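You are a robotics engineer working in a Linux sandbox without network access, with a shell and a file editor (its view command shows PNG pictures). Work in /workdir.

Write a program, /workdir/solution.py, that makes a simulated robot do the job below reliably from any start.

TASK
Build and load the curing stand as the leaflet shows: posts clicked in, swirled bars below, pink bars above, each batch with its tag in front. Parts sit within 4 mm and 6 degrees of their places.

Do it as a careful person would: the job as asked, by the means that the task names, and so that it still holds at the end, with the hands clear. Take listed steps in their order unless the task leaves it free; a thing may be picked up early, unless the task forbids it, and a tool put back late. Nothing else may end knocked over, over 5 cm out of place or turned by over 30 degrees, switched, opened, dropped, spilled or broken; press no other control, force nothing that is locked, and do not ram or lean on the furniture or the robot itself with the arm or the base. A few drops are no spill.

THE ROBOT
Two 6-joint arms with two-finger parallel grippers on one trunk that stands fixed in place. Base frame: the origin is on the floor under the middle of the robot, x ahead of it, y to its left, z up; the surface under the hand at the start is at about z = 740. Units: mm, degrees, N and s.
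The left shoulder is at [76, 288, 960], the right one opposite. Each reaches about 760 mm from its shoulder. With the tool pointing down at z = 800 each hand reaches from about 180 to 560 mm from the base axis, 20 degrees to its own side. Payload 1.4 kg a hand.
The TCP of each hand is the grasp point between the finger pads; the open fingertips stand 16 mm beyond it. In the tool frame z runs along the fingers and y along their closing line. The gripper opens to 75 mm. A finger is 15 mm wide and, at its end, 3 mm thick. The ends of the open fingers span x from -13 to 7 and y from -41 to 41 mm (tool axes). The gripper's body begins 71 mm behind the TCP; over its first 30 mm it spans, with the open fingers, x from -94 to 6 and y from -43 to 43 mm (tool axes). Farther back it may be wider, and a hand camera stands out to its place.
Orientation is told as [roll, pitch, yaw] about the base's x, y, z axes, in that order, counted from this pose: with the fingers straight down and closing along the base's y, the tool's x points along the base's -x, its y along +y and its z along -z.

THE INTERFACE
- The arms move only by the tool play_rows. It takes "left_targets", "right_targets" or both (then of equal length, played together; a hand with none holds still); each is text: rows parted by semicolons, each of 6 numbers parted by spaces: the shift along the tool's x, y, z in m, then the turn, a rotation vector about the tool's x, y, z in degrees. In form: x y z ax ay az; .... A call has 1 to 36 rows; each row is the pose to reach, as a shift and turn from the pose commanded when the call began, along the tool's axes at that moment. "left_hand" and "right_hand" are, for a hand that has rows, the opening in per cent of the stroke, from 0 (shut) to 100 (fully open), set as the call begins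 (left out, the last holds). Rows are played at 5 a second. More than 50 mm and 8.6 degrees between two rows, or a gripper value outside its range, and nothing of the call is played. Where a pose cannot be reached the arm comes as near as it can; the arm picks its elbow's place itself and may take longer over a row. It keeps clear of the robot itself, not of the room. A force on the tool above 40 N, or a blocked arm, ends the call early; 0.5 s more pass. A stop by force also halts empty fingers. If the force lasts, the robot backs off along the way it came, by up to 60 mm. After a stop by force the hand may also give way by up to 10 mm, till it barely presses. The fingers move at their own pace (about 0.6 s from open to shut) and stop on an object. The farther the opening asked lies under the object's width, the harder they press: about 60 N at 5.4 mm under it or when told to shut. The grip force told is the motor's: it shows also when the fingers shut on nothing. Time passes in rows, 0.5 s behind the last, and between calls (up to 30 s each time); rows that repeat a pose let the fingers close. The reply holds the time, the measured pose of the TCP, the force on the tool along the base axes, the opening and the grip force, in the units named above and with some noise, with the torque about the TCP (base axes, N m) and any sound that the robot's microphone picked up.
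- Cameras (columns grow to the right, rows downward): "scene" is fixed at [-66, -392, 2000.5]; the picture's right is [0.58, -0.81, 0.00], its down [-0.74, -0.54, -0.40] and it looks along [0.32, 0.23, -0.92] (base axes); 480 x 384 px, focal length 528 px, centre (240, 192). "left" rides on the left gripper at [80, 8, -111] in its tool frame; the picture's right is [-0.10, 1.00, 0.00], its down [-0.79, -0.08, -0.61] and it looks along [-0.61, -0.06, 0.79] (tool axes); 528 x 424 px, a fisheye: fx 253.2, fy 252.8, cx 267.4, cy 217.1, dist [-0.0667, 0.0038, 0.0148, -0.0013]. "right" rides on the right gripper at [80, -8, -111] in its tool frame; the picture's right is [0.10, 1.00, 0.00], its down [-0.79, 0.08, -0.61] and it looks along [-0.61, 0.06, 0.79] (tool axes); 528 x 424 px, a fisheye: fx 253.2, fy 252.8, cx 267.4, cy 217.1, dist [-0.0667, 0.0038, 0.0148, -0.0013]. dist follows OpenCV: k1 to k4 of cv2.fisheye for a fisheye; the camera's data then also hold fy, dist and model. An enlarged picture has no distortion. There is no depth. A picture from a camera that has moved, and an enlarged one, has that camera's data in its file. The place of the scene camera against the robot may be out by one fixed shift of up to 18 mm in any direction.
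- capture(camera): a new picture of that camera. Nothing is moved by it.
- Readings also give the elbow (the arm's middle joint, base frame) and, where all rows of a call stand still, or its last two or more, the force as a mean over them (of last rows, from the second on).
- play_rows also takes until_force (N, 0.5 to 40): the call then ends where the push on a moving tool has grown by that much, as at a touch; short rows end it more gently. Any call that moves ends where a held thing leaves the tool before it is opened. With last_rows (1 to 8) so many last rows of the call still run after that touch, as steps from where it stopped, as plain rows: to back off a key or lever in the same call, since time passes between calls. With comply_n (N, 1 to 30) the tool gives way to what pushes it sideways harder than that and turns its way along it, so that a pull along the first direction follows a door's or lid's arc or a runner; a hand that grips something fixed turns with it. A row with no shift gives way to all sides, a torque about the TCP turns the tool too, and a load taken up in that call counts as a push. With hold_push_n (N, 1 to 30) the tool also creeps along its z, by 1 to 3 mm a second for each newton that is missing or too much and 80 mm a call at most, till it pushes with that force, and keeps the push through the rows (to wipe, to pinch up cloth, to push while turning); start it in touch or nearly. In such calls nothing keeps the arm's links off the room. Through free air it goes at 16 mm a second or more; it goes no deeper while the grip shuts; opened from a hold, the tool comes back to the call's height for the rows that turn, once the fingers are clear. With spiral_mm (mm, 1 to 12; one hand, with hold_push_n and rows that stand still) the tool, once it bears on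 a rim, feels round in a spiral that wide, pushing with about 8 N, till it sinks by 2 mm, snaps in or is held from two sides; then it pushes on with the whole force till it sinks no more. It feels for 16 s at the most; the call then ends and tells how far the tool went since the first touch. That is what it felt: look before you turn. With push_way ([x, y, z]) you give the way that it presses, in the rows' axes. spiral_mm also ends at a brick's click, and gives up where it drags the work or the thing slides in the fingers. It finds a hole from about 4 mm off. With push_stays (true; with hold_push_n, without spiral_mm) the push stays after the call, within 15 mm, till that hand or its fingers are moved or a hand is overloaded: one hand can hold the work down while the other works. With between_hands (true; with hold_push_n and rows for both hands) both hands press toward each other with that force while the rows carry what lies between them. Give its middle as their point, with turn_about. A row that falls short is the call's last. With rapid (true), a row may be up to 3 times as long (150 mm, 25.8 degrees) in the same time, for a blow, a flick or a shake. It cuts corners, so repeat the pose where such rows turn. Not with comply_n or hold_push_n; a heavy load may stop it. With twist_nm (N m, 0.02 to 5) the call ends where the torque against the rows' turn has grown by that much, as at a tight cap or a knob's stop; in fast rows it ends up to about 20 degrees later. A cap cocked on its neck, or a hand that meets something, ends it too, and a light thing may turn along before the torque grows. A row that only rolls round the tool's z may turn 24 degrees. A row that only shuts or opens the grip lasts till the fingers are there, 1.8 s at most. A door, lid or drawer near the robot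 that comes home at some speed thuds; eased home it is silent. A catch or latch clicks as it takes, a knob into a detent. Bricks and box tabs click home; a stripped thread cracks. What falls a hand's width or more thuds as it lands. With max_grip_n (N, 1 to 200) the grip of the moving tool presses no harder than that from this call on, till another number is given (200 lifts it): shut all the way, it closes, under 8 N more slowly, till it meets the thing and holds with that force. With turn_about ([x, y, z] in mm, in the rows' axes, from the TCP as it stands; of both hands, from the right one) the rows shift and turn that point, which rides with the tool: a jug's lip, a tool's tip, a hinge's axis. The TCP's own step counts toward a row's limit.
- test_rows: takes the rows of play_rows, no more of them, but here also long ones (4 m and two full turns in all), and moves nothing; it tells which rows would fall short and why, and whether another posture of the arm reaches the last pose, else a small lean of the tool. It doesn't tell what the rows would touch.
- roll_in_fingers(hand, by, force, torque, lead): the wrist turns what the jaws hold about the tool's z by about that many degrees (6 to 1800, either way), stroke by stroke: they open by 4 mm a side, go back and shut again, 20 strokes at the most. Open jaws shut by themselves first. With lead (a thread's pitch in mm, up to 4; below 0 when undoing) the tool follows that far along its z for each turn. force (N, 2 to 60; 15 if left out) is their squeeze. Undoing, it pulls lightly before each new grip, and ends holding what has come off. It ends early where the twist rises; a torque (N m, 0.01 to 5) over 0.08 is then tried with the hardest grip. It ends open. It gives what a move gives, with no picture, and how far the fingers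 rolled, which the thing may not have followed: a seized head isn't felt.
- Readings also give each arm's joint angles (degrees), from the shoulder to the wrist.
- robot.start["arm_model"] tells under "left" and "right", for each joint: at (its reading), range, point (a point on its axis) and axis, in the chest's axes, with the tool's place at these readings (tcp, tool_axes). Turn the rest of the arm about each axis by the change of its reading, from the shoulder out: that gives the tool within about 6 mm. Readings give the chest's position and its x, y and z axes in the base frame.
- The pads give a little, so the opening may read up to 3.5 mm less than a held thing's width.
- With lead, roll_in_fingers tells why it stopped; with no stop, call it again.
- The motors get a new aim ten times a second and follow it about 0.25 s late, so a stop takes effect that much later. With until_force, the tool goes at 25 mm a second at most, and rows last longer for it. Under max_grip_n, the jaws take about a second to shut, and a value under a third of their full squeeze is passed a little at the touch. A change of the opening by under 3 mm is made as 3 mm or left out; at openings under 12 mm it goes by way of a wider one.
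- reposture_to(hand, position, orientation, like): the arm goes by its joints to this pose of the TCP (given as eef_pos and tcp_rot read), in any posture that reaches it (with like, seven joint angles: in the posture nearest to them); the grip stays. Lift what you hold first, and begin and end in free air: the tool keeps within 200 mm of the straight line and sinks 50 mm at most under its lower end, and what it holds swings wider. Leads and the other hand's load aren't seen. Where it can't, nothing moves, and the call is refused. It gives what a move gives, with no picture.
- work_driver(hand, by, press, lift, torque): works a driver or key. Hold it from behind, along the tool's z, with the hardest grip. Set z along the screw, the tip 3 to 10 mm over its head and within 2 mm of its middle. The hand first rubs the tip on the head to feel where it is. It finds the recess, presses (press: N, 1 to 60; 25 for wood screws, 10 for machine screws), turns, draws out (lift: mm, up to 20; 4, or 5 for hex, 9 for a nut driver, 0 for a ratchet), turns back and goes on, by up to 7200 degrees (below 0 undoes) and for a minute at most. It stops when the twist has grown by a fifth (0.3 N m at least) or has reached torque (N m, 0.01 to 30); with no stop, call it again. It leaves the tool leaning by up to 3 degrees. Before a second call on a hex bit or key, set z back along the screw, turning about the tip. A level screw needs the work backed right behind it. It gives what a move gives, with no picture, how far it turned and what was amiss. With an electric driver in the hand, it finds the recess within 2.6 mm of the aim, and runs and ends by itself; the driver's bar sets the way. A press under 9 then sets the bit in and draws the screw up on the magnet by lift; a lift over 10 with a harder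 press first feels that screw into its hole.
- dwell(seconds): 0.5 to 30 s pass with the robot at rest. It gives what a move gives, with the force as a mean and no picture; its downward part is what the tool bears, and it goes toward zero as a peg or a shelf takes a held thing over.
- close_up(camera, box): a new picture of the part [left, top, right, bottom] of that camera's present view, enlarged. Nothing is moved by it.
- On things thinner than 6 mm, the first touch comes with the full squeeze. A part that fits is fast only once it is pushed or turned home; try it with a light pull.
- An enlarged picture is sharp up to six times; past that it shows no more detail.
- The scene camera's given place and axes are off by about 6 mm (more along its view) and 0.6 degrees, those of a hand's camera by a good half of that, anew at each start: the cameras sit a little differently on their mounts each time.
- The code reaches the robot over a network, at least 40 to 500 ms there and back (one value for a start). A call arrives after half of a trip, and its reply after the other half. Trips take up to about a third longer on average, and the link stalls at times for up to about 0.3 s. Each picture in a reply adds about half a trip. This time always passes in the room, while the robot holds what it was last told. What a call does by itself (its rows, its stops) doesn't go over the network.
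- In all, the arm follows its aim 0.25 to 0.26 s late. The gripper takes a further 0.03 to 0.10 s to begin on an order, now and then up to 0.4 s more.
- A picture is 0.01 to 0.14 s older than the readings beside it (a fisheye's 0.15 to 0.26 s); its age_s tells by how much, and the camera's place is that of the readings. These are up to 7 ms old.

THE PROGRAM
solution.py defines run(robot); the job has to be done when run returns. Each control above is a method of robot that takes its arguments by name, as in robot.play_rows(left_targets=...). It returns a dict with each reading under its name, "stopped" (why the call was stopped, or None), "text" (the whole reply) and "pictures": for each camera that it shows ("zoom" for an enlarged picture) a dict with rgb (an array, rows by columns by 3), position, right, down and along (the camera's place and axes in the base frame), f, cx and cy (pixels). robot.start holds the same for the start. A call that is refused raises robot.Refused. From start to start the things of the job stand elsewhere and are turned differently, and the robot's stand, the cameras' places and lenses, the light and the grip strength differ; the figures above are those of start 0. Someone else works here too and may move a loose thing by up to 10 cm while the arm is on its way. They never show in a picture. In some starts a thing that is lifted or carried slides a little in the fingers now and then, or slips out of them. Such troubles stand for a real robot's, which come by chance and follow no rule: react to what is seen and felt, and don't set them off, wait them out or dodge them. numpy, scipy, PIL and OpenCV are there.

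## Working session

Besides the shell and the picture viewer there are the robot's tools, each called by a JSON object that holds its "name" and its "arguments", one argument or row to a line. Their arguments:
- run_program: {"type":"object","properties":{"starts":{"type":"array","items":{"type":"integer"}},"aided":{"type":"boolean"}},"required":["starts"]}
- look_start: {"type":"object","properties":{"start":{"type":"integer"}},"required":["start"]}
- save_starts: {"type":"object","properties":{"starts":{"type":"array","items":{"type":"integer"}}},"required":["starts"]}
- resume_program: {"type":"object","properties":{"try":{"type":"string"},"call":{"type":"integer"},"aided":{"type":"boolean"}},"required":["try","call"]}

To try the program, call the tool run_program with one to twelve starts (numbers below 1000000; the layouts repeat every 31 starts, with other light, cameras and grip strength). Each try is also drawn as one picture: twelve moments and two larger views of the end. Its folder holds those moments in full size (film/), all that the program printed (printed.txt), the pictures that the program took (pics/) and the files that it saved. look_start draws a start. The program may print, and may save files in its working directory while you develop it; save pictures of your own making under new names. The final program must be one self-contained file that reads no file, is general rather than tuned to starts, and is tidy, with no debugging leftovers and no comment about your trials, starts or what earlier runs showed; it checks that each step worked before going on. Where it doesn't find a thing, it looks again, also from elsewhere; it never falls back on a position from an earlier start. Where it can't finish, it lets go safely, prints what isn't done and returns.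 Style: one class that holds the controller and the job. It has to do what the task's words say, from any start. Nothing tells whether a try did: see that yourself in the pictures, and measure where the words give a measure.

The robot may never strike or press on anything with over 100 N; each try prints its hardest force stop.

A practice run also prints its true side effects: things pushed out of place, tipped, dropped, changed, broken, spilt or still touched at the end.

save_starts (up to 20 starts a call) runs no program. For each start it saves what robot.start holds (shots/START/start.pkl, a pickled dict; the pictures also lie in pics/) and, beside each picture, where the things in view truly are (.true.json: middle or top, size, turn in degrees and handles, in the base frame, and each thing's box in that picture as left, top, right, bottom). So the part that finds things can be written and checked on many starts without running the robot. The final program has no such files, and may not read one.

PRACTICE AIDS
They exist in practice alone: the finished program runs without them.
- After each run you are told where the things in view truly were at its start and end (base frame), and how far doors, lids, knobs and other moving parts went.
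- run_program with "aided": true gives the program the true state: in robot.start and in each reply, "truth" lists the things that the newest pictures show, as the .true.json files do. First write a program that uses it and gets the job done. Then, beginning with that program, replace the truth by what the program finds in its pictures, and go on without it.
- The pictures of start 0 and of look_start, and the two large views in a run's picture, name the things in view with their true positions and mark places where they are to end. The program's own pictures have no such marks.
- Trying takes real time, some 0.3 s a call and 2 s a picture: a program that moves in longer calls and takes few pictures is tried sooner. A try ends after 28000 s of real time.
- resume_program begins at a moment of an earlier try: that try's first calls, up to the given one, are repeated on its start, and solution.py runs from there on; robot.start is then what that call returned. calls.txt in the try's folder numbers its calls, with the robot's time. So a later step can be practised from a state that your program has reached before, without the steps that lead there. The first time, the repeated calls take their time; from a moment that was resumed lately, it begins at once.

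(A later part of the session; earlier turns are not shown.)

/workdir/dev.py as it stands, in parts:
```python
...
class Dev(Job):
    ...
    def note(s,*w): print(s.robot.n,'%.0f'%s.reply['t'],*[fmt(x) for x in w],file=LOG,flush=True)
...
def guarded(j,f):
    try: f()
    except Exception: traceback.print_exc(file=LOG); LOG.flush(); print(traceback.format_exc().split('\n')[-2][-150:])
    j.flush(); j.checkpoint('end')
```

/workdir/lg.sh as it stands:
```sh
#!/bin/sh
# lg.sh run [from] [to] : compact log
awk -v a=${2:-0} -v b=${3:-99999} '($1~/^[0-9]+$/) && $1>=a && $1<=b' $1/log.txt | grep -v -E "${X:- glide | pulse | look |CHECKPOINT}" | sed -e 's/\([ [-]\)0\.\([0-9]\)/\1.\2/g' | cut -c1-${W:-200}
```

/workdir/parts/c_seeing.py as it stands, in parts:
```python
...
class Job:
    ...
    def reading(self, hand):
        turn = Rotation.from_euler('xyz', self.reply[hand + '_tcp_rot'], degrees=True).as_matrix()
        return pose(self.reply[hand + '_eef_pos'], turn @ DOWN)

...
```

View /workdir/v/m.jpg

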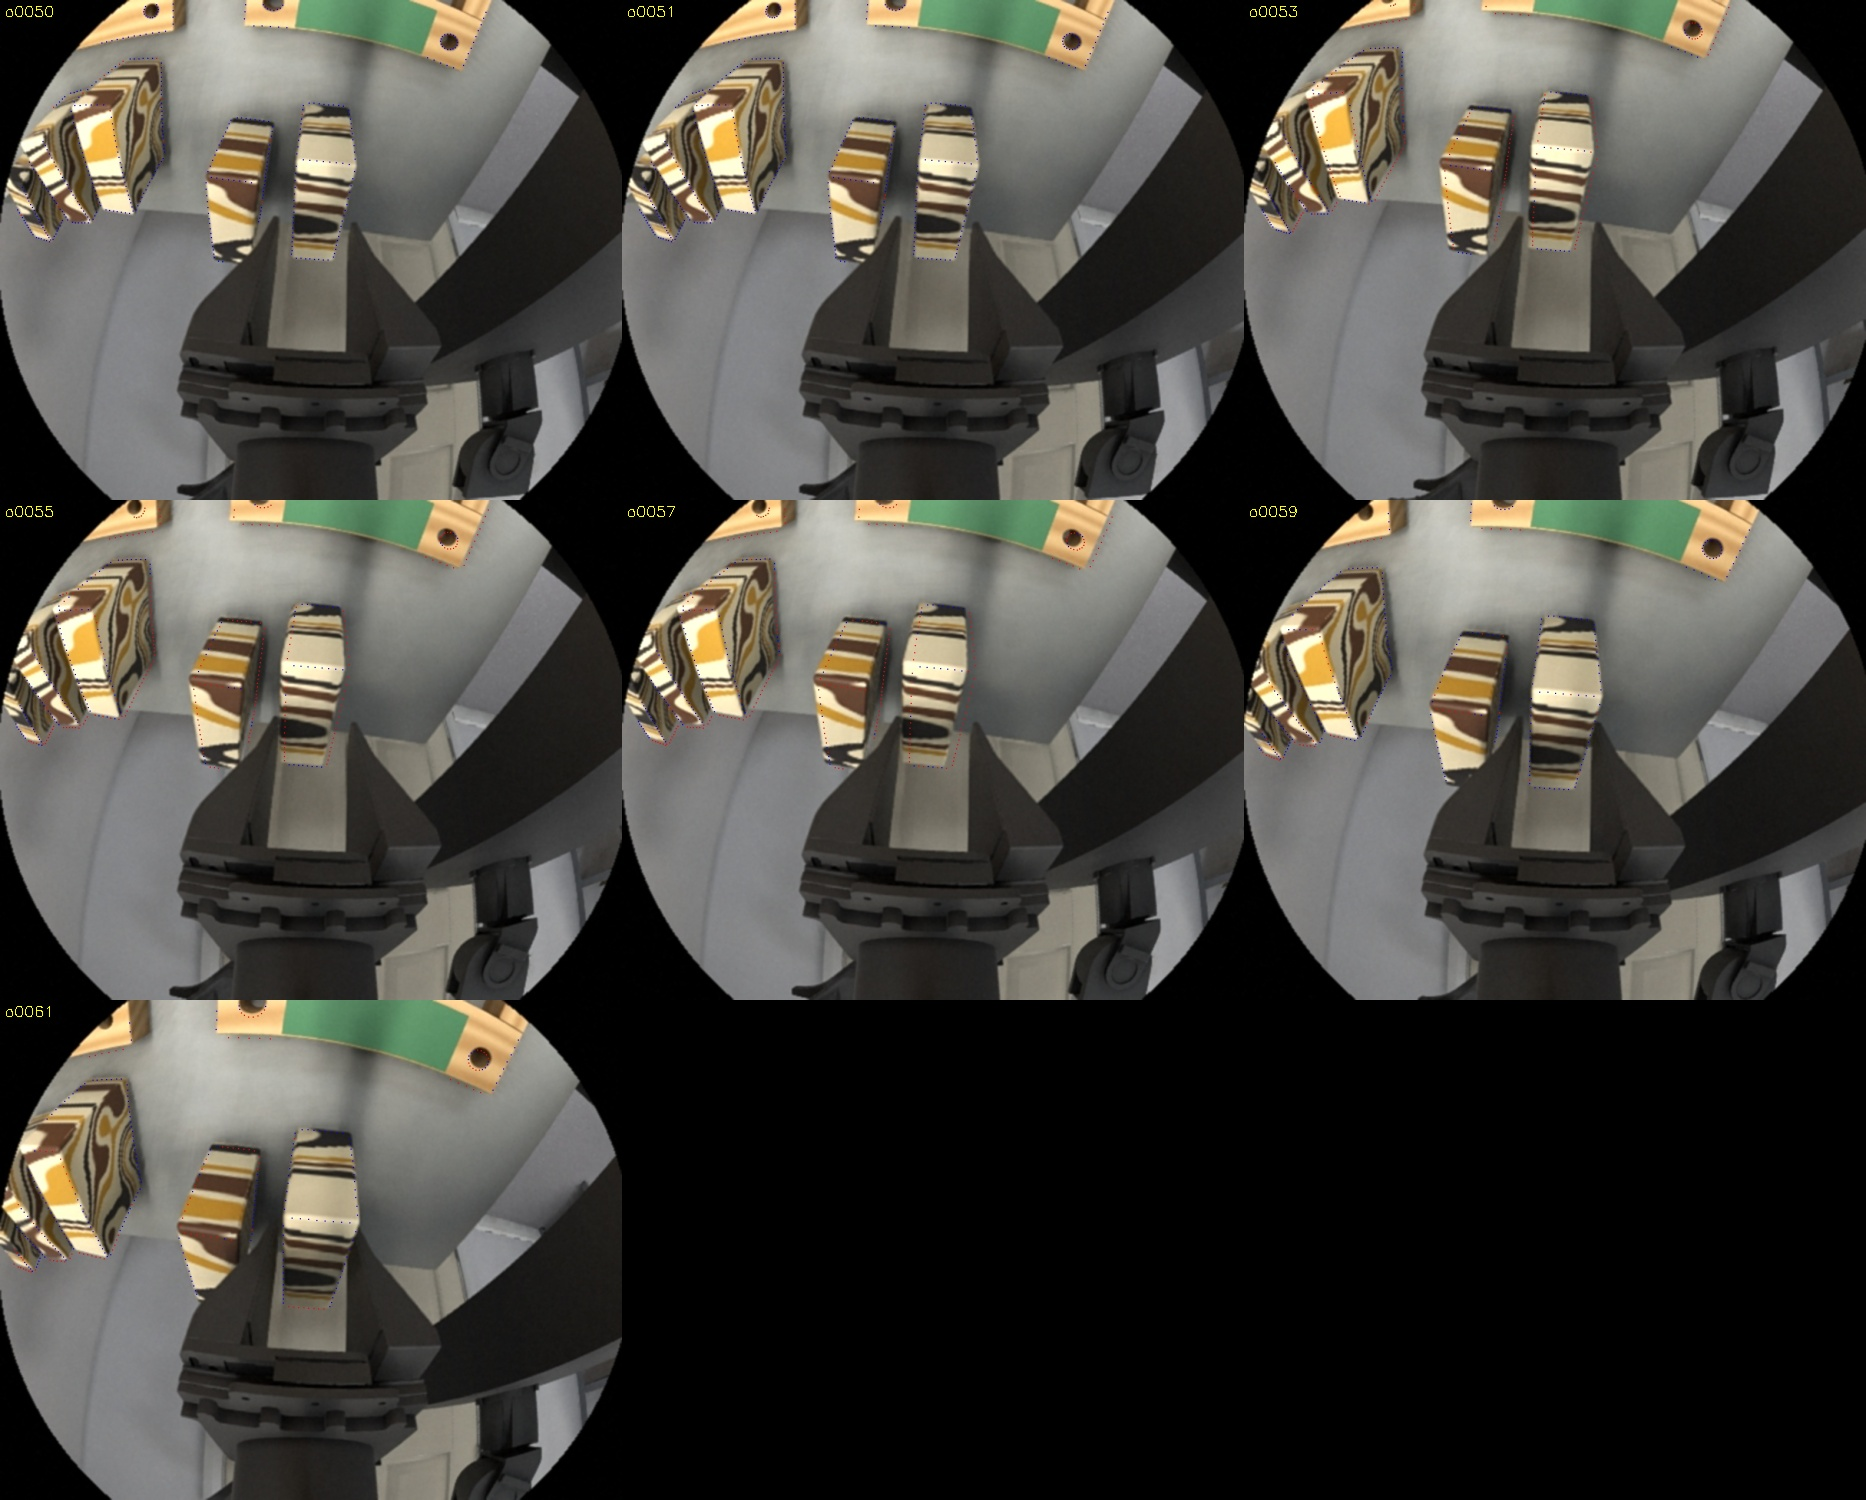

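```bash
cd /workdir && X="glide|pulse|CHECK" sh lg.sh runs/045_start48 13 40 | cut -c1-150; echo; X="glide|pulse|CHECK" sh lg.sh runs/044_start48 13 24 | cut -c1-150; echo;  X="pulse|CHECK" sh lg.sh runs/045_start79 712 729 | cut -c1-170;  X="pulse|CHECK" sh lg.sh runs/045_start42 162 174 | cut -c1-170
```

```text
15 44 look right [311.1 -199.0 987.4] jump [-12.3 -9.9 3.4 -1.81 3.6 -1.92] g1.00
17 48 look right [313.6 -72.3 980.6] jump [-2.12 -4.3 -2.69 -.79 1.00 -.39] b1.00 g1.00 r1.00
19 54 look right [496.5 -52.2 917.6] jump [-3.6 2.52 2.89 .43 -.35 .44] b1.00 r0.93
21 60 look right [505.5 -217.2 911.2] jump [2.39 -.22 -1.00 .09 -.29 -.10] b0.99 g0.95 r1.00
23 64 look right [394.4 -202.3 912.9] jump [.53 -1.32 -1.04 -.19 .49 -.39] b0.99 g1.00 r0.95
25 67 look right [272.5 -199.6 915.5] jump [-.82 -.08 -.21 -.38 .36 .07] b0.95 g1.00 r1.00
25 67 bar pink bar .93 [171.0 -267.5] 78.98
27 72 look right [301.4 -293.1 916.2] jump [-.69 1.73 1.04 .40 -.33 .24] b1.00 g0.99
29 76 look right [420.8 -294.9 914.5] jump [.30 .13 .44 .35 -.28 -.18] b0.99 g1.00
31 79 look right [520.9 -293.5 917.3] jump [-1.05 .32 -.32 -.23 -.09 -.02] b0.99 g0.94 r1.00
31 79 bar pink bar .96 [380.6 -248.6] -83.21
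31 79 bar pink bar .87 [260.1 -249.3] 80.46
31 79 bar pink bar .87 [323.9 -246.8] -91.19
33 87 look right [457.3 -225.0 957.7] jump [.29 -2.76 -1.48 -.36 .37 -.17] b0.98 g0.94 r1.00
35 90 look right [413.3 -125.6 958.3] jump [.30 -.12 -.83 .03 .06 .10] b0.97 g0.99 r1.00
37 93 look right [290.2 -105.0 959.4] jump [-.32 .07 .17 -.25 .29 -.03] b0.99 g0.99 r1.00
37 93 GIVEUP a pink bar was not found

15 42 look right [312.2 -199.1 989.0] jump [-12.4 -10.1 4.2 -1.82 3.6 -2.00] g1.00
17 46 look right [313.2 -64.1 978.7] jump [-1.33 -3.4 -4.8 -.76 1.10 -.24] b1.00 g1.00 r1.00
19 51 look right [497.2 -51.2 922.2] jump [-3.1 2.82 6.4 .56 -.71 .36] b1.00 r0.92
21 57 look right [506.5 -216.5 910.9] jump [1.75 -.10 -1.87 -.01 -.04 -.13] b0.99 g0.95 r1.00
23 61 look right [395.7 -201.7 913.3] jump [.85 -1.51 -.33 -.05 .29 -.28] b0.99 g1.00 r0.98

713 1424 grip pink bar [-.23 -.03 .08 -.01 .19 -.08] 1.00
713 1424 in [.76 -.24 -9.2 -.46 1.20 -.24] seen [1.19 -.29 -8.7 -.50 1.15 -.29] [-11.3 -7.0 -4.0]
714 1427 glide right [1.49 .87 2.66 .13 -.27 .21] q [31.6 45.1 59.3 61.2 -3.5 -26.3] [-.06 -.13 .88 -.35 .02 -.15] [1.00 -1.00 1.00 -1.00 -1.00 1.00]
714 1427 down [1.56 .90 .52 .13 -.25 .21] [11.8 6.5 1.50]
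715 1427 grip pink bar [-.09 -.05 .12 -.02 -.03 -.06] .99
715 1427 seen [1.85 -.09 -.22 .10 -.20 -.05]
717 1433 glide right [1.31 -.03 1.33 .26 -.19 -.02] q [31.7 46.4 46.8 71.9 -3.6 -26.1] [.09 -.05 .27 .09 -.16 -.07] [.00 1.00 -1.00 1.00 .00 .00]
718 1433 look right [456.2 -57.5 940.2] jump [.14 -.03 1.20 .03 -.10 -.11] b0.89 g0.98
718 1433 result pink bar [1.73 -.07 .05 -.42 -.21 -.04] .97
718 1433 plan pink bar 14 left turn 180 0 tilt 35.00 lean -21 at [-31.0 .00 22.0] open 44 spare .50 [3.6 20.0] J3 55.23
719 1443 glide right [2.16 1.73 -2.12 .27 -.56 .08] q [-21.8 7.4 98.4 69.6 .57 24.5] [-.19 .07 -.44 .76 -.43 .15] [-1.00 -1.00 1.00 -1.00 1.00 1.00]
721 1453 SHORT 10 ["n: row 5 (row 5: the arm would meet the robot's body; short by 15.0 mm and .0 degrees)"]
722 1454 SHORT 5 ["n: row 1 (row 1: the arm would meet the robot's body; short by 26.0 mm and 1.0 degrees)"]
723 1455 SHORT 4 ["n: row 1 (row 1: the arm would meet the robot's body; short by 29.0 mm and 1.0 degrees)"]
724 1456 SHORT 3 ["n: row 1 (row 1: the arm would meet the robot's body; short by 30.0 mm and 1.0 degrees)"]
725 1457 SHORT 2 ["n: row 1 (row 1: the arm would meet the robot's body; short by 31.0 mm and 1.0 degrees)"]
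725 1457 glide left [-.89 3.7 42.8 .68 -.09 .11] q [-68.3 58.1 55.2 41.3 -31.5 -19.0] [.01 1.98 6.2 -8.9 -.41 .01] [-1.00 1.00 1.00 -1.00 -1.00 1.00]
726 1457 look left [183.7 -227.0 875.7] jump [-.12 2.33 -2.81 .25 .07 .32] p0.87
726 1457 follow pink bar 14 [-1.69 -1.98 .32 -.02 .02 .12] .87
726 1457 TROUBLE no arm reaches
727 1462 SHORT 17 ["n: row 1 (row 1: the arm would meet the robot's body; short by 10.0 mm and 1.0 degrees)"]
728 1466 glide left [-1.00 2.45 -15.3 1.45 .81 -.08] q [-68.3 57.2 36.7 61.3 -31.1 -19.0] [-.03 -1.00 -1.36 .61 .25 .00] [.00 1.00 -1.00 1.00 .00 .00]
729 1466 look left [182.3 -224.6 905.8] jump [-.38 -.13 .15 .04 .07 -.00] p0.89
729 1466 TROUBLE no arm reaches
162 346 glide left [-.70 -1.51 2.07 -.54 .51 -.33] q [21.3 8.4 97.2 71.0 .37 -24.6] [.04 -.42 .90 -1.23 .27 .19] [1.00 -1.00 1.00 1.00 -1.00 -1.00]
165 357 SHORT 9 ["an: row 4 (row 4: the arm would meet the robot's body; short by 13.0 mm and .0 degrees)"]
166 358 SHORT 5 ["an: row 1 (row 1: the arm would meet the robot's body; short by 29.0 mm and 1.0 degrees)"]
167 359 SHORT 4 ["an: row 1 (row 1: the arm would meet the robot's body; short by 33.0 mm and 1.0 degrees)"]
168 360 SHORT 3 ["an: row 1 (row 1: the arm would meet the robot's body; short by 36.0 mm and 1.0 degrees)"]
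169 361 SHORT 2 ["an: row 1 (row 1: the arm would meet the robot's body; short by 35.0 mm and 1.0 degrees)"]
169 361 glide right [-5.1 -11.3 50.7 -1.34 .15 -.05] q [68.9 62.7 47.5 43.9 28.8 15.7] [-.18 3.9 4.6 -9.7 .50 .11] [-1.00 1.00 1.00 -1.00 1.00 -1.00]
170 361 look right [175.4 246.7 881.8] jump [-.21 -1.62 -4.9 -.20 .10 .11] g1.00
170 361 follow swirled bar 7 [-.20 3.7 -.16 -.00 .16 .22] .84
170 361 plan swirled bar 7 right turn 180 0 tilt 35.00 lean 17 at [-20.0 .00 22.0] open 52 spare 2 [8.5 20.0] J3 55.32
171 366 glide right [-.24 3.4 -30.9 -.27 1.07 .35] q [68.1 58.0 55.3 40.9 29.3 16.5] [.10 -4.0 .32 2.93 -1.01 -.01] [-1.00 1.00 1.00 -1.00 1.00 1.00]
172 366 look right [180.9 247.6 804.1] jump [-1.11 1.43 .70 .25 -.41 .21] g1.00
172 366 follow swirled bar 7 [-.32 1.48 -.09 .09 -.08 -.97] .91
172 366 plan swirled bar 7 right turn 180 0 tilt 35.00 lean 17 at [-20.0 .00 22.0] open 52 spare 2 [8.5 20.0] J3 55.89
173 372 glide right [-2.08 4.1 -22.7 .26 .66 .21] q [68.1 57.9 55.9 40.2 29.0 15.3] [-.15 -2.64 -.41 3.2 -.68 .28] [1.00 -1.00 1.00 -1.00 -1.00 -1.00]
174 372 look right [181.3 247.4 810.7] jump [1.72 -1.19 -1.15 -.04 -.04 -.02] g1.00
174 372 follow swirled bar 7 [-.47 .04 .07 .16 -.03 .04] .92
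174 372 plan swirled bar 7 right turn 180 0 tilt 35.00 lean 17 at [-20.0 .00 22.0] open 48 spare 2 [6.6 20.0] J3 56.27
```

```bash
cd /workdir && X="pulse|CHECK" sh lg.sh runs/045_start42 675 683 | cut -c1-170; X="pulse|CHECK" sh lg.sh runs/045_start50 107 114 | cut -c1-170; cat > solution.py <<'E'
import sys; sys.path.insert(0,'/workdir')
from dev import *
def run(robot):
    j=Dev(robot); R=j.robot; h='left'
    def rows(steps):
        A=j.reading(h)[:3,:3]
        return ';'.join(' '.join('%.5f'%v for v in np.r_[A.T@np.array(s,float)/1000,0,0,0]) for s in steps)
    def show(name,r):
        if 'left_eef_pos' in r: j.reply=r
        j.note(name,j.reading(h)[:3,3],r['stopped'],[l for l in r['text'].split('\n') if not re.match(r'(left|right|chest|t:)',l)])
    def rep(p):
        try: show('repos',R.reposture_to(hand=h,position=list(map(float,p)),orientation=[0,0,0],like=j.reply['left_joint angles']))
        except R.Refused as e: j.note('refused',str(e))
    def go():
        rep((260,280,900)); rep((260,280,830)); rep((280,280,830)); 
        show('still',R.play_rows(left_targets=rows([(0,0,0)]*3)))
        rep(j.reading(h)[:3,3]); rep(j.reading(h)[:3,3])
        rep((280,280,830))
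        show('test',R.test_rows(left_targets=rows([(-10*k,0,0) for k in range(1,9)])))
        show('in',R.play_rows(left_targets=rows([(-10*k,0,0) for k in range(1,9)])))
        show('test0',R.test_rows(left_targets=rows([(0,0,0)])))
        show('in2',R.play_rows(left_targets=rows([(-20,0,0)])))
        show('test0',R.test_rows(left_targets=rows([(0,0,0)])))
        show('in3',R.play_rows(left_targets=rows([(-20,0,0)])))
        show('test0',R.test_rows(left_targets=rows([(0,0,0)])))
        show('in4',R.play_rows(left_targets=rows([(-40,0,0)])))
        show('test0',R.test_rows(left_targets=rows([(0,0,0)])))
        show('out',R.play_rows(left_targets=rows([(40,0,0),(80,0,0),(100,0,0),(100,0,0)])))
        rep((280,280,830))
        show('in',R.play_rows(left_targets=rows([(-10*k,0,0) for k in range(1,9)])))
        rep(j.reading(h)[:3,3]+(2,0,0))
        rep((280,280,900))
    guarded(j,go)
E
```

```text
675 1267 glide right [.72 .20 2.38 .08 .08 -.10] q [52.0 52.0 51.0 56.1 -25.8 -45.4] [.04 -.22 .89 -.72 -.06 .14] [-1.00 -1.00 1.00 -1.00 -1.00 1.00]
675 1267 down [.71 .25 .37 .08 .09 -.09] [8.2 12.4 .40]
676 1267 grip pink bar [-.24 -.05 .06 -.02 .05 -.03] .97
676 1267 seen [-.17 .81 .20 .05 .13 -.11]
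677 1270 SHORT 2 ["an: row 1 (row 1: the arm can't take that pose from this posture; short by .0 mm and 3.0 degrees)"]
678 1274 glide right [6.6 -1.41 17.6 .02 -.11 -.20] q [52.1 54.5 36.3 68.4 -25.7 -45.5] [.66 -7.4 18.6 -10.9 -.06 -.40] [.00 1.00 -1.00 1.00 .00 .00]
679 1274 look right [416.9 113.7 958.5] jump [-.15 1.45 1.61 .01 -.08 -.09] g0.94
679 1274 result pink bar [.32 .68 -.06 -.17 -.44 .57] .98
679 1274 plan pink bar 14 right turn 0 0 tilt 28.00 lean 0 at [.00 .00 13.0] open 52 spare 8 [12.0 17.7] J3 132.03
680 1277 SHORT 36 ["an: row 1 (row 1: the arm can't take that pose from this posture; short by 39.0 mm and 3.0 degrees)"]
682 1289 glide right [-.71 -5.3 -1.54 -1.10 1.04 .22] q [1.37 9.5 132.0 33.0 27.5 74.2] [.47 -.97 1.03 -1.45 1.09 -.81] [-1.00 1.00 1.00 -1.00 1.00 1.00]
683 1289 look right [333.5 -253.7 825.7] jump [2.57 -2.74 -1.14 .08 .11 -.10] b0.30 r1.00
683 1289 follow pink bar 14 [.97 2.91 -.14 .29 -.10 -.06] .98
683 1289 follow pink bar 17 [1.22 -.38 -.61 .13 -.12 -.40] .94
107 235 glide left [1.17 1.07 2.21 -.04 -.13 .09] q [-47.4 62.5 54.8 40.4 27.6 43.3] [-.19 .28 .04 -.13 -.01 .14] [1.00 -1.00 1.00 -1.00 -1.00 1.00]
107 235 down [1.26 1.04 .27 -.05 -.14 .09] [9.0 -12.2 -2.20]
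108 235 grip swirled bar [.11 .05 -.02 .03 -.05 -.01] .87
108 235 seen [1.53 .80 .06 .03 -.19 -.02]
109 238 SHORT 2 ["n: row 1 (row 1: the arm can't take that pose from this posture; short by .0 mm and 4.0 degrees)"]
110 241 glide left [8.9 -6.6 18.1 -.02 -.02 .00] q [-47.4 59.8 50.1 47.7 27.7 43.2] [-.21 -4.3 12.4 -8.0 .09 .25] [.00 -1.00 -1.00 1.00 .00 .00]
111 241 look left [473.0 -102.8 852.2] jump [-.96 -.08 -1.00 .05 .07 .08] b0.98 r0.98
111 241 result swirled bar [1.11 1.47 -.18 -.14 -2.18 -.29] .88
111 241 plan swirled bar 8 left turn 180 0 tilt 28.00 lean 0 at [.00 .00 13.0] open 38 spare 8 [5.0 4.0] J3 90.16
112 243 SHORT 33 ["n: row 1 (row 1: the arm can't take that pose from this posture; short by 3.0 mm and .0 degrees)"]
113 250 glide left [-9.1 13.5 -6.4 2.74 3.3 -.47] q [-11.6 37.1 90.2 50.8 -26.6 -82.1] [-.73 -1.65 1.36 -4.1 -2.04 1.36] [1.00 1.00 1.00 -1.00 -1.00 -1.00]
114 250 look left [451.3 181.3 823.2] jump [2.90 -.09 2.40 -.10 -.32 .23] b1.00 g0.85 r1.00
114 250 follow swirled bar 8 [-.76 -.46 -.37 .02 .04 -.29] .86
114 250 follow swirled bar 7 [-.80 -.62 -.27 -.01 .01 -.37] .94
114 250 plan swirled bar 8 left turn 180 0 tilt 28.00 lean 0 at [.00 .00 13.0] open 36 spare 8 [4.0 4.9] J3 90.79
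```

{"name": "run_program", "arguments": {
  "starts": [15]
}}

```text
start 15: the program ran to its end; ended at 17 s after 21 calls; force stops 0; side effects: none; picture: runs/047_start15/film.png
truly, at the start (base frame, mm): bottom slatted shelf middle [465.0, -70.0, 748.0], turned -90.0 degrees; green-ended shelf middle [290.0, -80.0, 748.0], turned -87.0 degrees; swirled soap bar middle [250.0, 159.0, 770.0], turned -80.0 degrees; swirled soap bar middle [324.0, 173.0, 770.0], turned -91.0 degrees; swirled soap bar middle [384.0, 195.0, 770.0], turned -71.0 degrees; swirled soap bar middle [449.0, 178.0, 770.0], turned -90.0 degrees; swirled soap bar middle [496.0, 163.0, 770.0], turned -87.0 degrees; swirled soap bar middle [582.0, 179.0, 770.0], turned -99.0 degrees; batch tag middle [598.0, 71.0, 764.0], turned -95.0 degrees; rose clay soap bar middle [245.0, -365.0, 770.0], turned -76.0 degrees; rose clay soap bar middle [317.0, -366.0, 770.0], turned -93.0 degrees; rose clay soap bar middle [389.0, -329.0, 770.0], turned -91.0 degrees; rose clay soap bar middle [437.0, -311.0, 770.0], turned -89.0 degrees; rose clay soap bar middle [506.0, -364.0, 770.0], turned -102.0 degrees; rose clay soap bar middle [598.0, -344.0, 770.0], turned -87.0 degrees; batch tag middle [576.0, -198.0, 764.0], turned -95.0 degrees
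truly, at the end (base frame, mm): bottom slatted shelf middle [465.0, -70.0, 748.0], turned -90.0 degrees; green-ended shelf middle [290.0, -80.0, 748.0], turned -87.0 degrees; swirled soap bar middle [250.0, 159.0, 770.0], turned -80.0 degrees; swirled soap bar middle [324.0, 173.0, 770.0], turned -91.0 degrees; swirled soap bar middle [384.0, 195.0, 770.0], turned -71.0 degrees; swirled soap bar middle [449.0, 178.0, 770.0], turned -90.0 degrees; swirled soap bar middle [496.0, 163.0, 770.0], turned -87.0 degrees; swirled soap bar middle [582.0, 179.0, 770.0], turned -99.0 degrees; batch tag middle [598.0, 71.0, 764.0], turned -95.0 degrees; rose clay soap bar middle [245.0, -365.0, 770.0], turned -76.0 degrees; rose clay soap bar middle [317.0, -366.0, 770.0], turned -93.0 degrees; rose clay soap bar middle [389.0, -329.0, 770.0], turned -91.0 degrees; rose clay soap bar middle [437.0, -311.0, 770.0], turned -89.0 degrees; rose clay soap bar middle [506.0, -364.0, 770.0], turned -102.0 degrees; rose clay soap bar middle [598.0, -344.0, 770.0], turned -87.0 degrees; batch tag middle [576.0, -198.0, 764.0], turned -95.0 degrees
```

```bash
cd /workdir && cat solution.py | head -120 && cat runs/047_start15/log.txt | head -120
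```

```text
import sys; sys.path.insert(0,'/workdir')
from dev import *
def run(robot):
    j=Dev(robot); R=j.robot; h='left'
    def rows(steps):
        A=j.reading(h)[:3,:3]
        return ';'.join(' '.join('%.5f'%v for v in np.r_[A.T@np.array(s,float)/1000,0,0,0]) for s in steps)
    def show(name,r):
        if 'left_eef_pos' in r: j.reply=r
        j.note(name,j.reading(h)[:3,3],r['stopped'],[l for l in r['text'].split('\n') if not re.match(r'(left|right|chest|t:)',l)])
    def rep(p):
        try: show('repos',R.reposture_to(hand=h,position=list(map(float,p)),orientation=[0,0,0],like=j.reply['left_joint angles']))
        except R.Refused as e: j.note('refused',str(e))
    def go():
        rep((260,280,900)); rep((260,280,830)); rep((280,280,830)); 
        show('still',R.play_rows(left_targets=rows([(0,0,0)]*3)))
        rep(j.reading(h)[:3,3]); rep(j.reading(h)[:3,3])
        rep((280,280,830))
        show('test',R.test_rows(left_targets=rows([(-10*k,0,0) for k in range(1,9)])))
        show('in',R.play_rows(left_targets=rows([(-10*k,0,0) for k in range(1,9)])))
        show('test0',R.test_rows(left_targets=rows([(0,0,0)])))
        show('in2',R.play_rows(left_targets=rows([(-20,0,0)])))
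        show('test0',R.test_rows(left_targets=rows([(0,0,0)])))
        show('in3',R.play_rows(left_targets=rows([(-20,0,0)])))
        show('test0',R.test_rows(left_targets=rows([(0,0,0)])))
        show('in4',R.play_rows(left_targets=rows([(-40,0,0)])))
        show('test0',R.test_rows(left_targets=rows([(0,0,0)])))
        show('out',R.play_rows(left_targets=rows([(40,0,0),(80,0,0),(100,0,0),(100,0,0)])))
        rep((280,280,830))
        show('in',R.play_rows(left_targets=rows([(-10*k,0,0) for k in range(1,9)])))
        rep(j.reading(h)[:3,3]+(2,0,0))
        rep((280,280,900))
    guarded(j,go)
1 1 repos [251.4 278.6 902.8] None []
2 2 repos [247.5 280.5 837.1] None []
3 3 repos [271.5 279.6 829.6] None []
4 4 still [273.2 279.4 830.1] None []
5 5 repos [273.1 279.3 829.7] None []
6 6 repos [273.0 279.3 829.7] None []
7 6 repos [273.2 279.4 830.1] None []
8 6 test [273.2 279.4 830.1] None []
9 8 in [234.3 282.4 830.3] None []
10 8 test0 [234.3 282.4 830.3] None ['every row is in reach']
11 9 in2 [234.2 282.4 830.1] None []
12 9 test0 [234.2 282.4 830.1] None ['every row is in reach']
13 10 in3 [234.2 282.3 830.1] None []
14 10 test0 [234.2 282.3 830.1] None ['every row is in reach']
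15 11 in4 [234.2 282.3 830.0] None []
16 11 test0 [234.2 282.3 830.0] None ['every row is in reach']
17 12 out [323.5 279.4 827.8] None []
18 13 repos [283.4 281.4 829.6] None []
19 15 in [233.9 281.1 830.2] None []
20 16 repos [233.3 281.6 829.8] None []
21 17 repos [292.5 277.2 898.2] None []
21 17 CHECKPOINT end
```

```bash
cd /workdir && wc -l parts/*.py && cat parts/d_moving.py
```

```text
  133 parts/a_geometry.py
  327 parts/b_models.py
  437 parts/c_seeing.py
  242 parts/d_moving.py
  149 parts/e_job.py
  506 parts/f_job.py
 1794 total

    # ------------------------------------------------------------ moving

    def note(self, *words):
        pass

    def play(self, hand, aims, opening=None, **options):
        """Commands the tool through the poses, one to a row; False where the robot stopped on the way."""
        skin_points = hand_points(round(max(self.opening(hand), opening or 0)))
        if opening is not None:
            options[hand + '_hand'] = float(np.clip(opening / 0.75, 0, 100))
        aims = list(aims)
        for _ in range(len(aims) // 12 + 6):
            path = [self.aim[hand]]
            while aims and len(path) <= 36:
                step = offset(path[-1], aims[0])
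                share = 1 / (int(max(np.linalg.norm(step[:3]) / 44, np.linalg.norm(step[3:]) / 8.3)) + 1)
                aim = aims.pop(0) if share == 1 else nudged(path[-1], share * step)
                intrusion = np.clip(1 - gap(apply(aim, skin_points), ROBOT), 0, 5)
                path.append(pose((intrusion, 0, 0)) @ aim)
            rows = [offset(np.eye(4), inv(path[0]) @ aim) * [1e-3, 1e-3, 1e-3, 1, 1, 1] for aim in path[1:]]
            options[hand + '_targets'] = ';'.join(' '.join('%.5f' % v for v in row) for row in rows)
            self.reply = self.robot.play_rows(**options)
            short = re.search(r'out of reach.*?row (\d+)', self.reply['text'])
            way = np.linalg.norm(offset(path[0], path[-1]) * [1, 1, 1, 3, 3, 3])
            self.aim[hand], self.aim_doubt[hand] = path[-1], self.aim_doubt[hand] + LOST_AIM * (0.002 + way / 4000)
            if short or self.reply['stopped']:
                self.aim[hand], self.aim_doubt[hand] = self.reading(hand), 4 * LOST_AIM
            if 'heard' in self.reply['text'] or self.reply['stopped']:
                self.note('STOP', self.reply['stopped'], [l for l in self.reply['text'].split('\n') if 'heard' in l], self.opening(hand))
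            self.check_hold(hand)
            if self.reply['stopped']:
                return False
            if short:
                self.note('SHORT', len(path) - 1, [l[55:] for l in self.reply['text'].split('\n') if 'out of reach' in l])
                aims = path[int(short[1]) + 2:] + aims
            if not aims:
                break
        return True

    def check_hold(self, hand):
        part = self.held(hand)
        if part and (self.opening(hand) < 0.5 * part.style.width or 'left the tool' in (self.reply['stopped'] or '')):
            part.T, part.hand = self.true_pose(hand) @ part.grip, None
            raise Trouble('the %s slipped out' % part.kind, part)

    def posture(self, hand, T, least_bend=0.0):
        return joints(hand, self.read_pose(hand, T), least_bend)

    def aim_for(self, hand, q, lead=0.0, push=(0, 0, 0)):
        """The command, led by some degrees, under which the arm rests at q and pushes so with the foot of its load."""
        part, (T, J), torque = self.held(hand), chain(hand, q), 0
        if part:
            style = part.style
            arm = T[:3, :3] @ apply(part.grip, (0, 0, -style.foot))
            torque = (np.degrees(J[:3].T) @ np.add(push, (0, 0, style.weight)) + J[3:].T @ np.cross(arm, push)) / 1000
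        return chain(hand, q + lead + np.degrees(torque / STIFFNESS))[0]

    def correct_aim(self, hand, lack, scatter):
        """Learns where the commanded pose truly is from the degrees by which joints fell short of their places."""
        H, P = np.linalg.inv(chain(hand, self.angles(hand))[1]), self.aim_doubt[hand]
        gain = P @ H.T @ np.linalg.inv(H @ P @ H.T + np.diag(scatter ** 2))
        change = gain @ lack
        change /= max(np.abs(change / np.sqrt(P.diagonal())).max() / 2.5, 1)
        self.aim[hand], self.aim_doubt[hand] = nudged(self.aim[hand], -change), P - gain @ H @ P

    def glide(self, hand, targets, pace=35.0, opening=None, by_joints=False, push=(0, 0, 0)):
        """Moves the tool through true poses, on straight lines or by its joints, leading each by its friction.

        The joints turn slowly on short ways, which lead close to things, since they do not all lag alike."""
        corners = [self.reading(hand)] + [self.read_pose(hand, T) for T in targets]
        mark, sense, aims = joints(hand, corners[0]), np.zeros(6), []
        for A, B in zip(corners, corners[1:]):
            step, a, b = offset(A, B), joints(hand, A), joints(hand, B)
            rate = 1.3 if not by_joints else 7 if np.linalg.norm(step[:2]) > 60 else 3.5
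            n = int(1.5 * max(np.linalg.norm(step[:3]) / pace, np.linalg.norm(step[3:]) / 6, np.abs(b - a).max() / rate)) + 2
            for u in np.minimum(np.arange(1, n + 2) / n, 1):
                u = u * u * (3 - 2 * u)
                q = a + u * (b - a) if by_joints else joints(hand, nudged(A, step * u))
                moved = np.abs(q - mark) > 0.06
                sense, mark = np.where(moved, np.sign(q - mark), sense), np.where(moved, q, mark)
                aims.append(self.aim_for(hand, q, sense * friction(q), push))
        arrived = self.play(hand, aims, opening)
        self.note('glide', hand, offset(corners[-1], self.reading(hand)), 'q', q, q - self.angles(hand), sense)
        if arrived and by_joints:
            self.correct_aim(hand, q - self.angles(hand), np.where(sense, 0.2, 0.8))
        return arrived

    def misses(self, hand, goal, tip, swing):
        """The miss of a point of the tool from its place in the read pose goal, and the joints' effect on it.

        With swing the sideways miss is taken from the arc that the shoulder alone would describe."""
        now, J = self.reading(hand), chain(hand, self.angles(hand))[1]
        rows = riding(now[:3, :3] @ tip)
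        arc = rows[:3] @ J[:, 1]
        rows[:2] -= swing * np.outer(arc[:2] / arc[2], rows[2])
        return rows @ offset(now, goal), rows @ J

    def pulse(self, hand, step):
        """Turns the joints by a small step with a short pulse, after which friction holds them."""
        q = self.angles(hand)
        pulse = np.sign(step) * (friction(q) + self.stickiness[hand]) + step / PULSE_GAIN
        if not self.play(hand, [self.aim_for(hand, q, pulse)] * 2 + [self.aim_for(hand, q + step)]):
            return False
        lack = (q + step - self.angles(hand)) / PULSE_GAIN
        self.pulsed(hand, q, step, pulse)
        self.correct_aim(hand, lack, np.where(step, 0.3 + 0.5 * np.abs(step), 1.5))
        self.stickiness[hand] = np.clip(self.stickiness[hand] + 0.25 * np.clip(lack * np.sign(step), -0.4, 0.4), -0.4, 0.6)
        return True

    def shoulder_turn(self, hand, q, height):
        """The step of the joints that lifts the tool by the shoulder alone."""
        return np.eye(6)[1] * height / chain(hand, q)[1][2, 1]

    def trim(self, hand, T, slack, tip=PAD, swing=False, pulses=20):
        """Pulses the joints until the tool is at a true pose.

        All joints make the rough steps; the light ones of the wrist make the fine ones."""
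        goal, trace = self.read_pose(hand, T), []
        for _ in range(pulses):
            miss, J = self.misses(hand, goal, tip, swing)
            share = np.abs(miss) / slack
            trace.append('%.1f%s' % (share.max(), 'xyzrpw'[share.argmax()]))
            if share.max() < 1:
                break
            if share[2:5].max() > 1 or np.abs(miss[:2]).max() > 2.2:
                J = J / [[1.5], [1.5], [2], [0.5], [0.5], [0.5]]
                step = np.linalg.solve(J.T @ J + 0.3 * np.eye(6), J.T @ (miss / [1.5, 1.5, 2, 0.5, 0.5, 0.5]))
                step[np.abs(step) < 0.15] = 0
                trace[-1] += '*'
            else:
                step = np.r_[0, 0, 0, np.linalg.solve(J[[0, 1, 5], 3:], (miss * (share > 0.6))[[0, 1, 5]])]
                step[np.abs(step) < 0.3 * np.abs(step).max()] = 0
            if not self.pulse(hand, step / max(np.abs(step).max() / 1.5, 1)):
                break
        self.note('trim', hand, ' '.join(trace), offset(goal, self.reading(hand)), 'st', self.stickiness[hand])

    def pulsed(self, *a):
        pass

    def swung(self, hand, T, height):
        """The true pose that lies so much higher than T by a turn of the shoulder alone."""
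        q = self.posture(hand, T)
        return self.true_pose(hand, chain(hand, q + self.shoulder_turn(hand, q, height))[0])

    def swing(self, hand, height):
        """Raises or lowers the tool by the shoulder alone: friction holds the other joints, so the way is exact."""
        q = self.angles(hand)
        turn = self.shoulder_turn(hand, q, height)
        lead = np.sign(turn) * friction(q)
        return self.play(hand, [self.aim_for(hand, q, lead + u * turn) for u in (0.3, 0.55, 0.75, 0.9, 1, 1)])

    def press(self, hand, q, forces):
        """Pushes straight down from the posture q with one force after the other."""
        return self.play(hand, [self.aim_for(hand, q, push=(0, 0, -force)) for force in forces])

    def set_fingers(self, hand, opening, force=None):
        options = {} if force is None else {'max_grip_n': force}
        self.play(hand, [self.aim[hand]] * (2 if opening else 6), opening, **options)

    # ------------------------------------------------------------ finding a way

    def reaches(self, hand, T, margin=6.0):
        return joint_margin(self.posture(hand, T)) >= margin

    def obstacles(self, but=None):
        return solids([(part.T, HULLS[part.kind]) for part in self.parts
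                       if part.T is not None and part.hand is None and part is not but] + self.keep_out)

    def clearance(self, hand, T, carried, obstacles, berth=0.0):
        """How far points carried by the tool at T stay from the obstacles, and from a berth round the robot."""
        points = apply(T, carried)
        room = gap(points, obstacles)
        return min(room, gap(apply(self.read_pose(hand, T), carried), ROBOT) - berth) if points[:, 0].min() < 210 else room

    def route(self, hand, start, goal, carried, obstacles):
        """The corners of a clear and low way by the joints from start to goal; None if there is none.

        It passes higher than a bar stands and keeps 14 mm from everything, except near its ends."""
        ends = [(T[:3, 3], min(self.clearance(hand, T, carried, obstacles) - 2.5, 1.5)) for T in (start, goal)]

        def tool_at(q):
            return self.true_pose(hand, chain(hand, q)[0])

        def passable(a, b):
            step = offset(tool_at(a), tool_at(b))
            n = int(max(np.linalg.norm(step[:3]) / 10, np.linalg.norm(step[3:]) / 4)) + 1
            for k in sorted(range(1, n + 1), key=lambda k: k % 4):
                T = tool_at(a + (b - a) * k / n)
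                needed = min(14, *(least + 0.2 * np.linalg.norm(T[:2, 3] - p[:2]) for p, least in ends))
                if self.clearance(hand, T, carried, obstacles) < needed:
                    return False
            return True

        def lifts(T, height):
            """Postures over T at a height: straight up, or leaning or drawn aside, as far as the arm reaches.

            The shoulder had best turn plainly one way on the descent, or its friction is not foreseen."""
            outward, low = unit((T[:3, 3] - shoulder(hand)) * [1, 1, 0]), self.posture(hand, T)
            ahead, lean = np.eye(6)[0], np.r_[0, 0, 0, np.cross(outward, [0, 0, 1])]
            for step in (0 * lean, 15 * lean, 30 * ahead, -30 * ahead, 30 * lean, 15 * lean - 40 * ahead, 70 * ahead):
                q = self.posture(hand, nudged(raised(T, max(height - T[2, 3], 0)), step), 24).clip(JOINT_LOW, JOINT_HIGH)
                plain = np.r_[q[0], low[1] - 4, q[2:]]
                if height > T[2, 3] + 20 and abs(low[1] - q[1]) < 4 and passable(low, plain):
                    yield plain
                if passable(low, q):
                    yield q

        heights = [start[2, 3], goal[2, 3]]
        if np.linalg.norm(offset(start, goal)[:2]) > 40:
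            heights += [TABLE + 2 * BAR[2] + 10 - (carried @ T[2, :3]).min() for T in (start, goal)]
        for height in np.arange(min(max(heights), 1000), 1030, 20):
            ups = list(islice(lifts(start, height), 3))
            for down in islice(lifts(goal, height), 3 if ups else 0):
                for up in ups:
                    if passable(up, down):
                        corners = [start, tool_at(up), tool_at(down), goal]
                        return [B for A, B in zip(corners, corners[1:]) if np.abs(offset(A, B)).max() > 1] or [goal]
        return None

    def held(self, hand):
        return next((part for part in self.parts if part.hand == hand), None)

    @staticmethod
    def loaded_hand(part, grip):
        """Points on the skin of the hand and of the part that it holds."""
        return np.vstack([hand_points(part.style.width)] + [apply(grip, skin(low, high, 14)) for low, high in BOXES[part.kind]])

    def travel(self, hand, goal, opening=None):
        """Takes the tool, with what it holds, round everything to a true pose."""
        other = 'left' if hand == 'right' else 'right'
        if np.linalg.norm(self.true_pose(other)[:3, 3] - REST[other][:3, 3]) > 40 and goal is not REST[hand]:
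            self.travel(other, REST[other])
        if opening and opening < self.opening(hand) - 3:
            self.set_fingers(hand, opening)
        part = self.held(hand)
        carried = self.loaded_hand(part, part.grip) if part else hand_points(opening or round(self.opening(hand)))
        corners = self.route(hand, self.true_pose(hand), goal, carried, self.obstacles())
        if corners is None:
            raise Trouble('the %s hand finds no clear way' % hand)
        if not self.glide(hand, corners, 30 if part else 40, opening, by_joints=True):
            raise Trouble('the %s hand was stopped: %s' % (hand, self.reply['stopped']))
```

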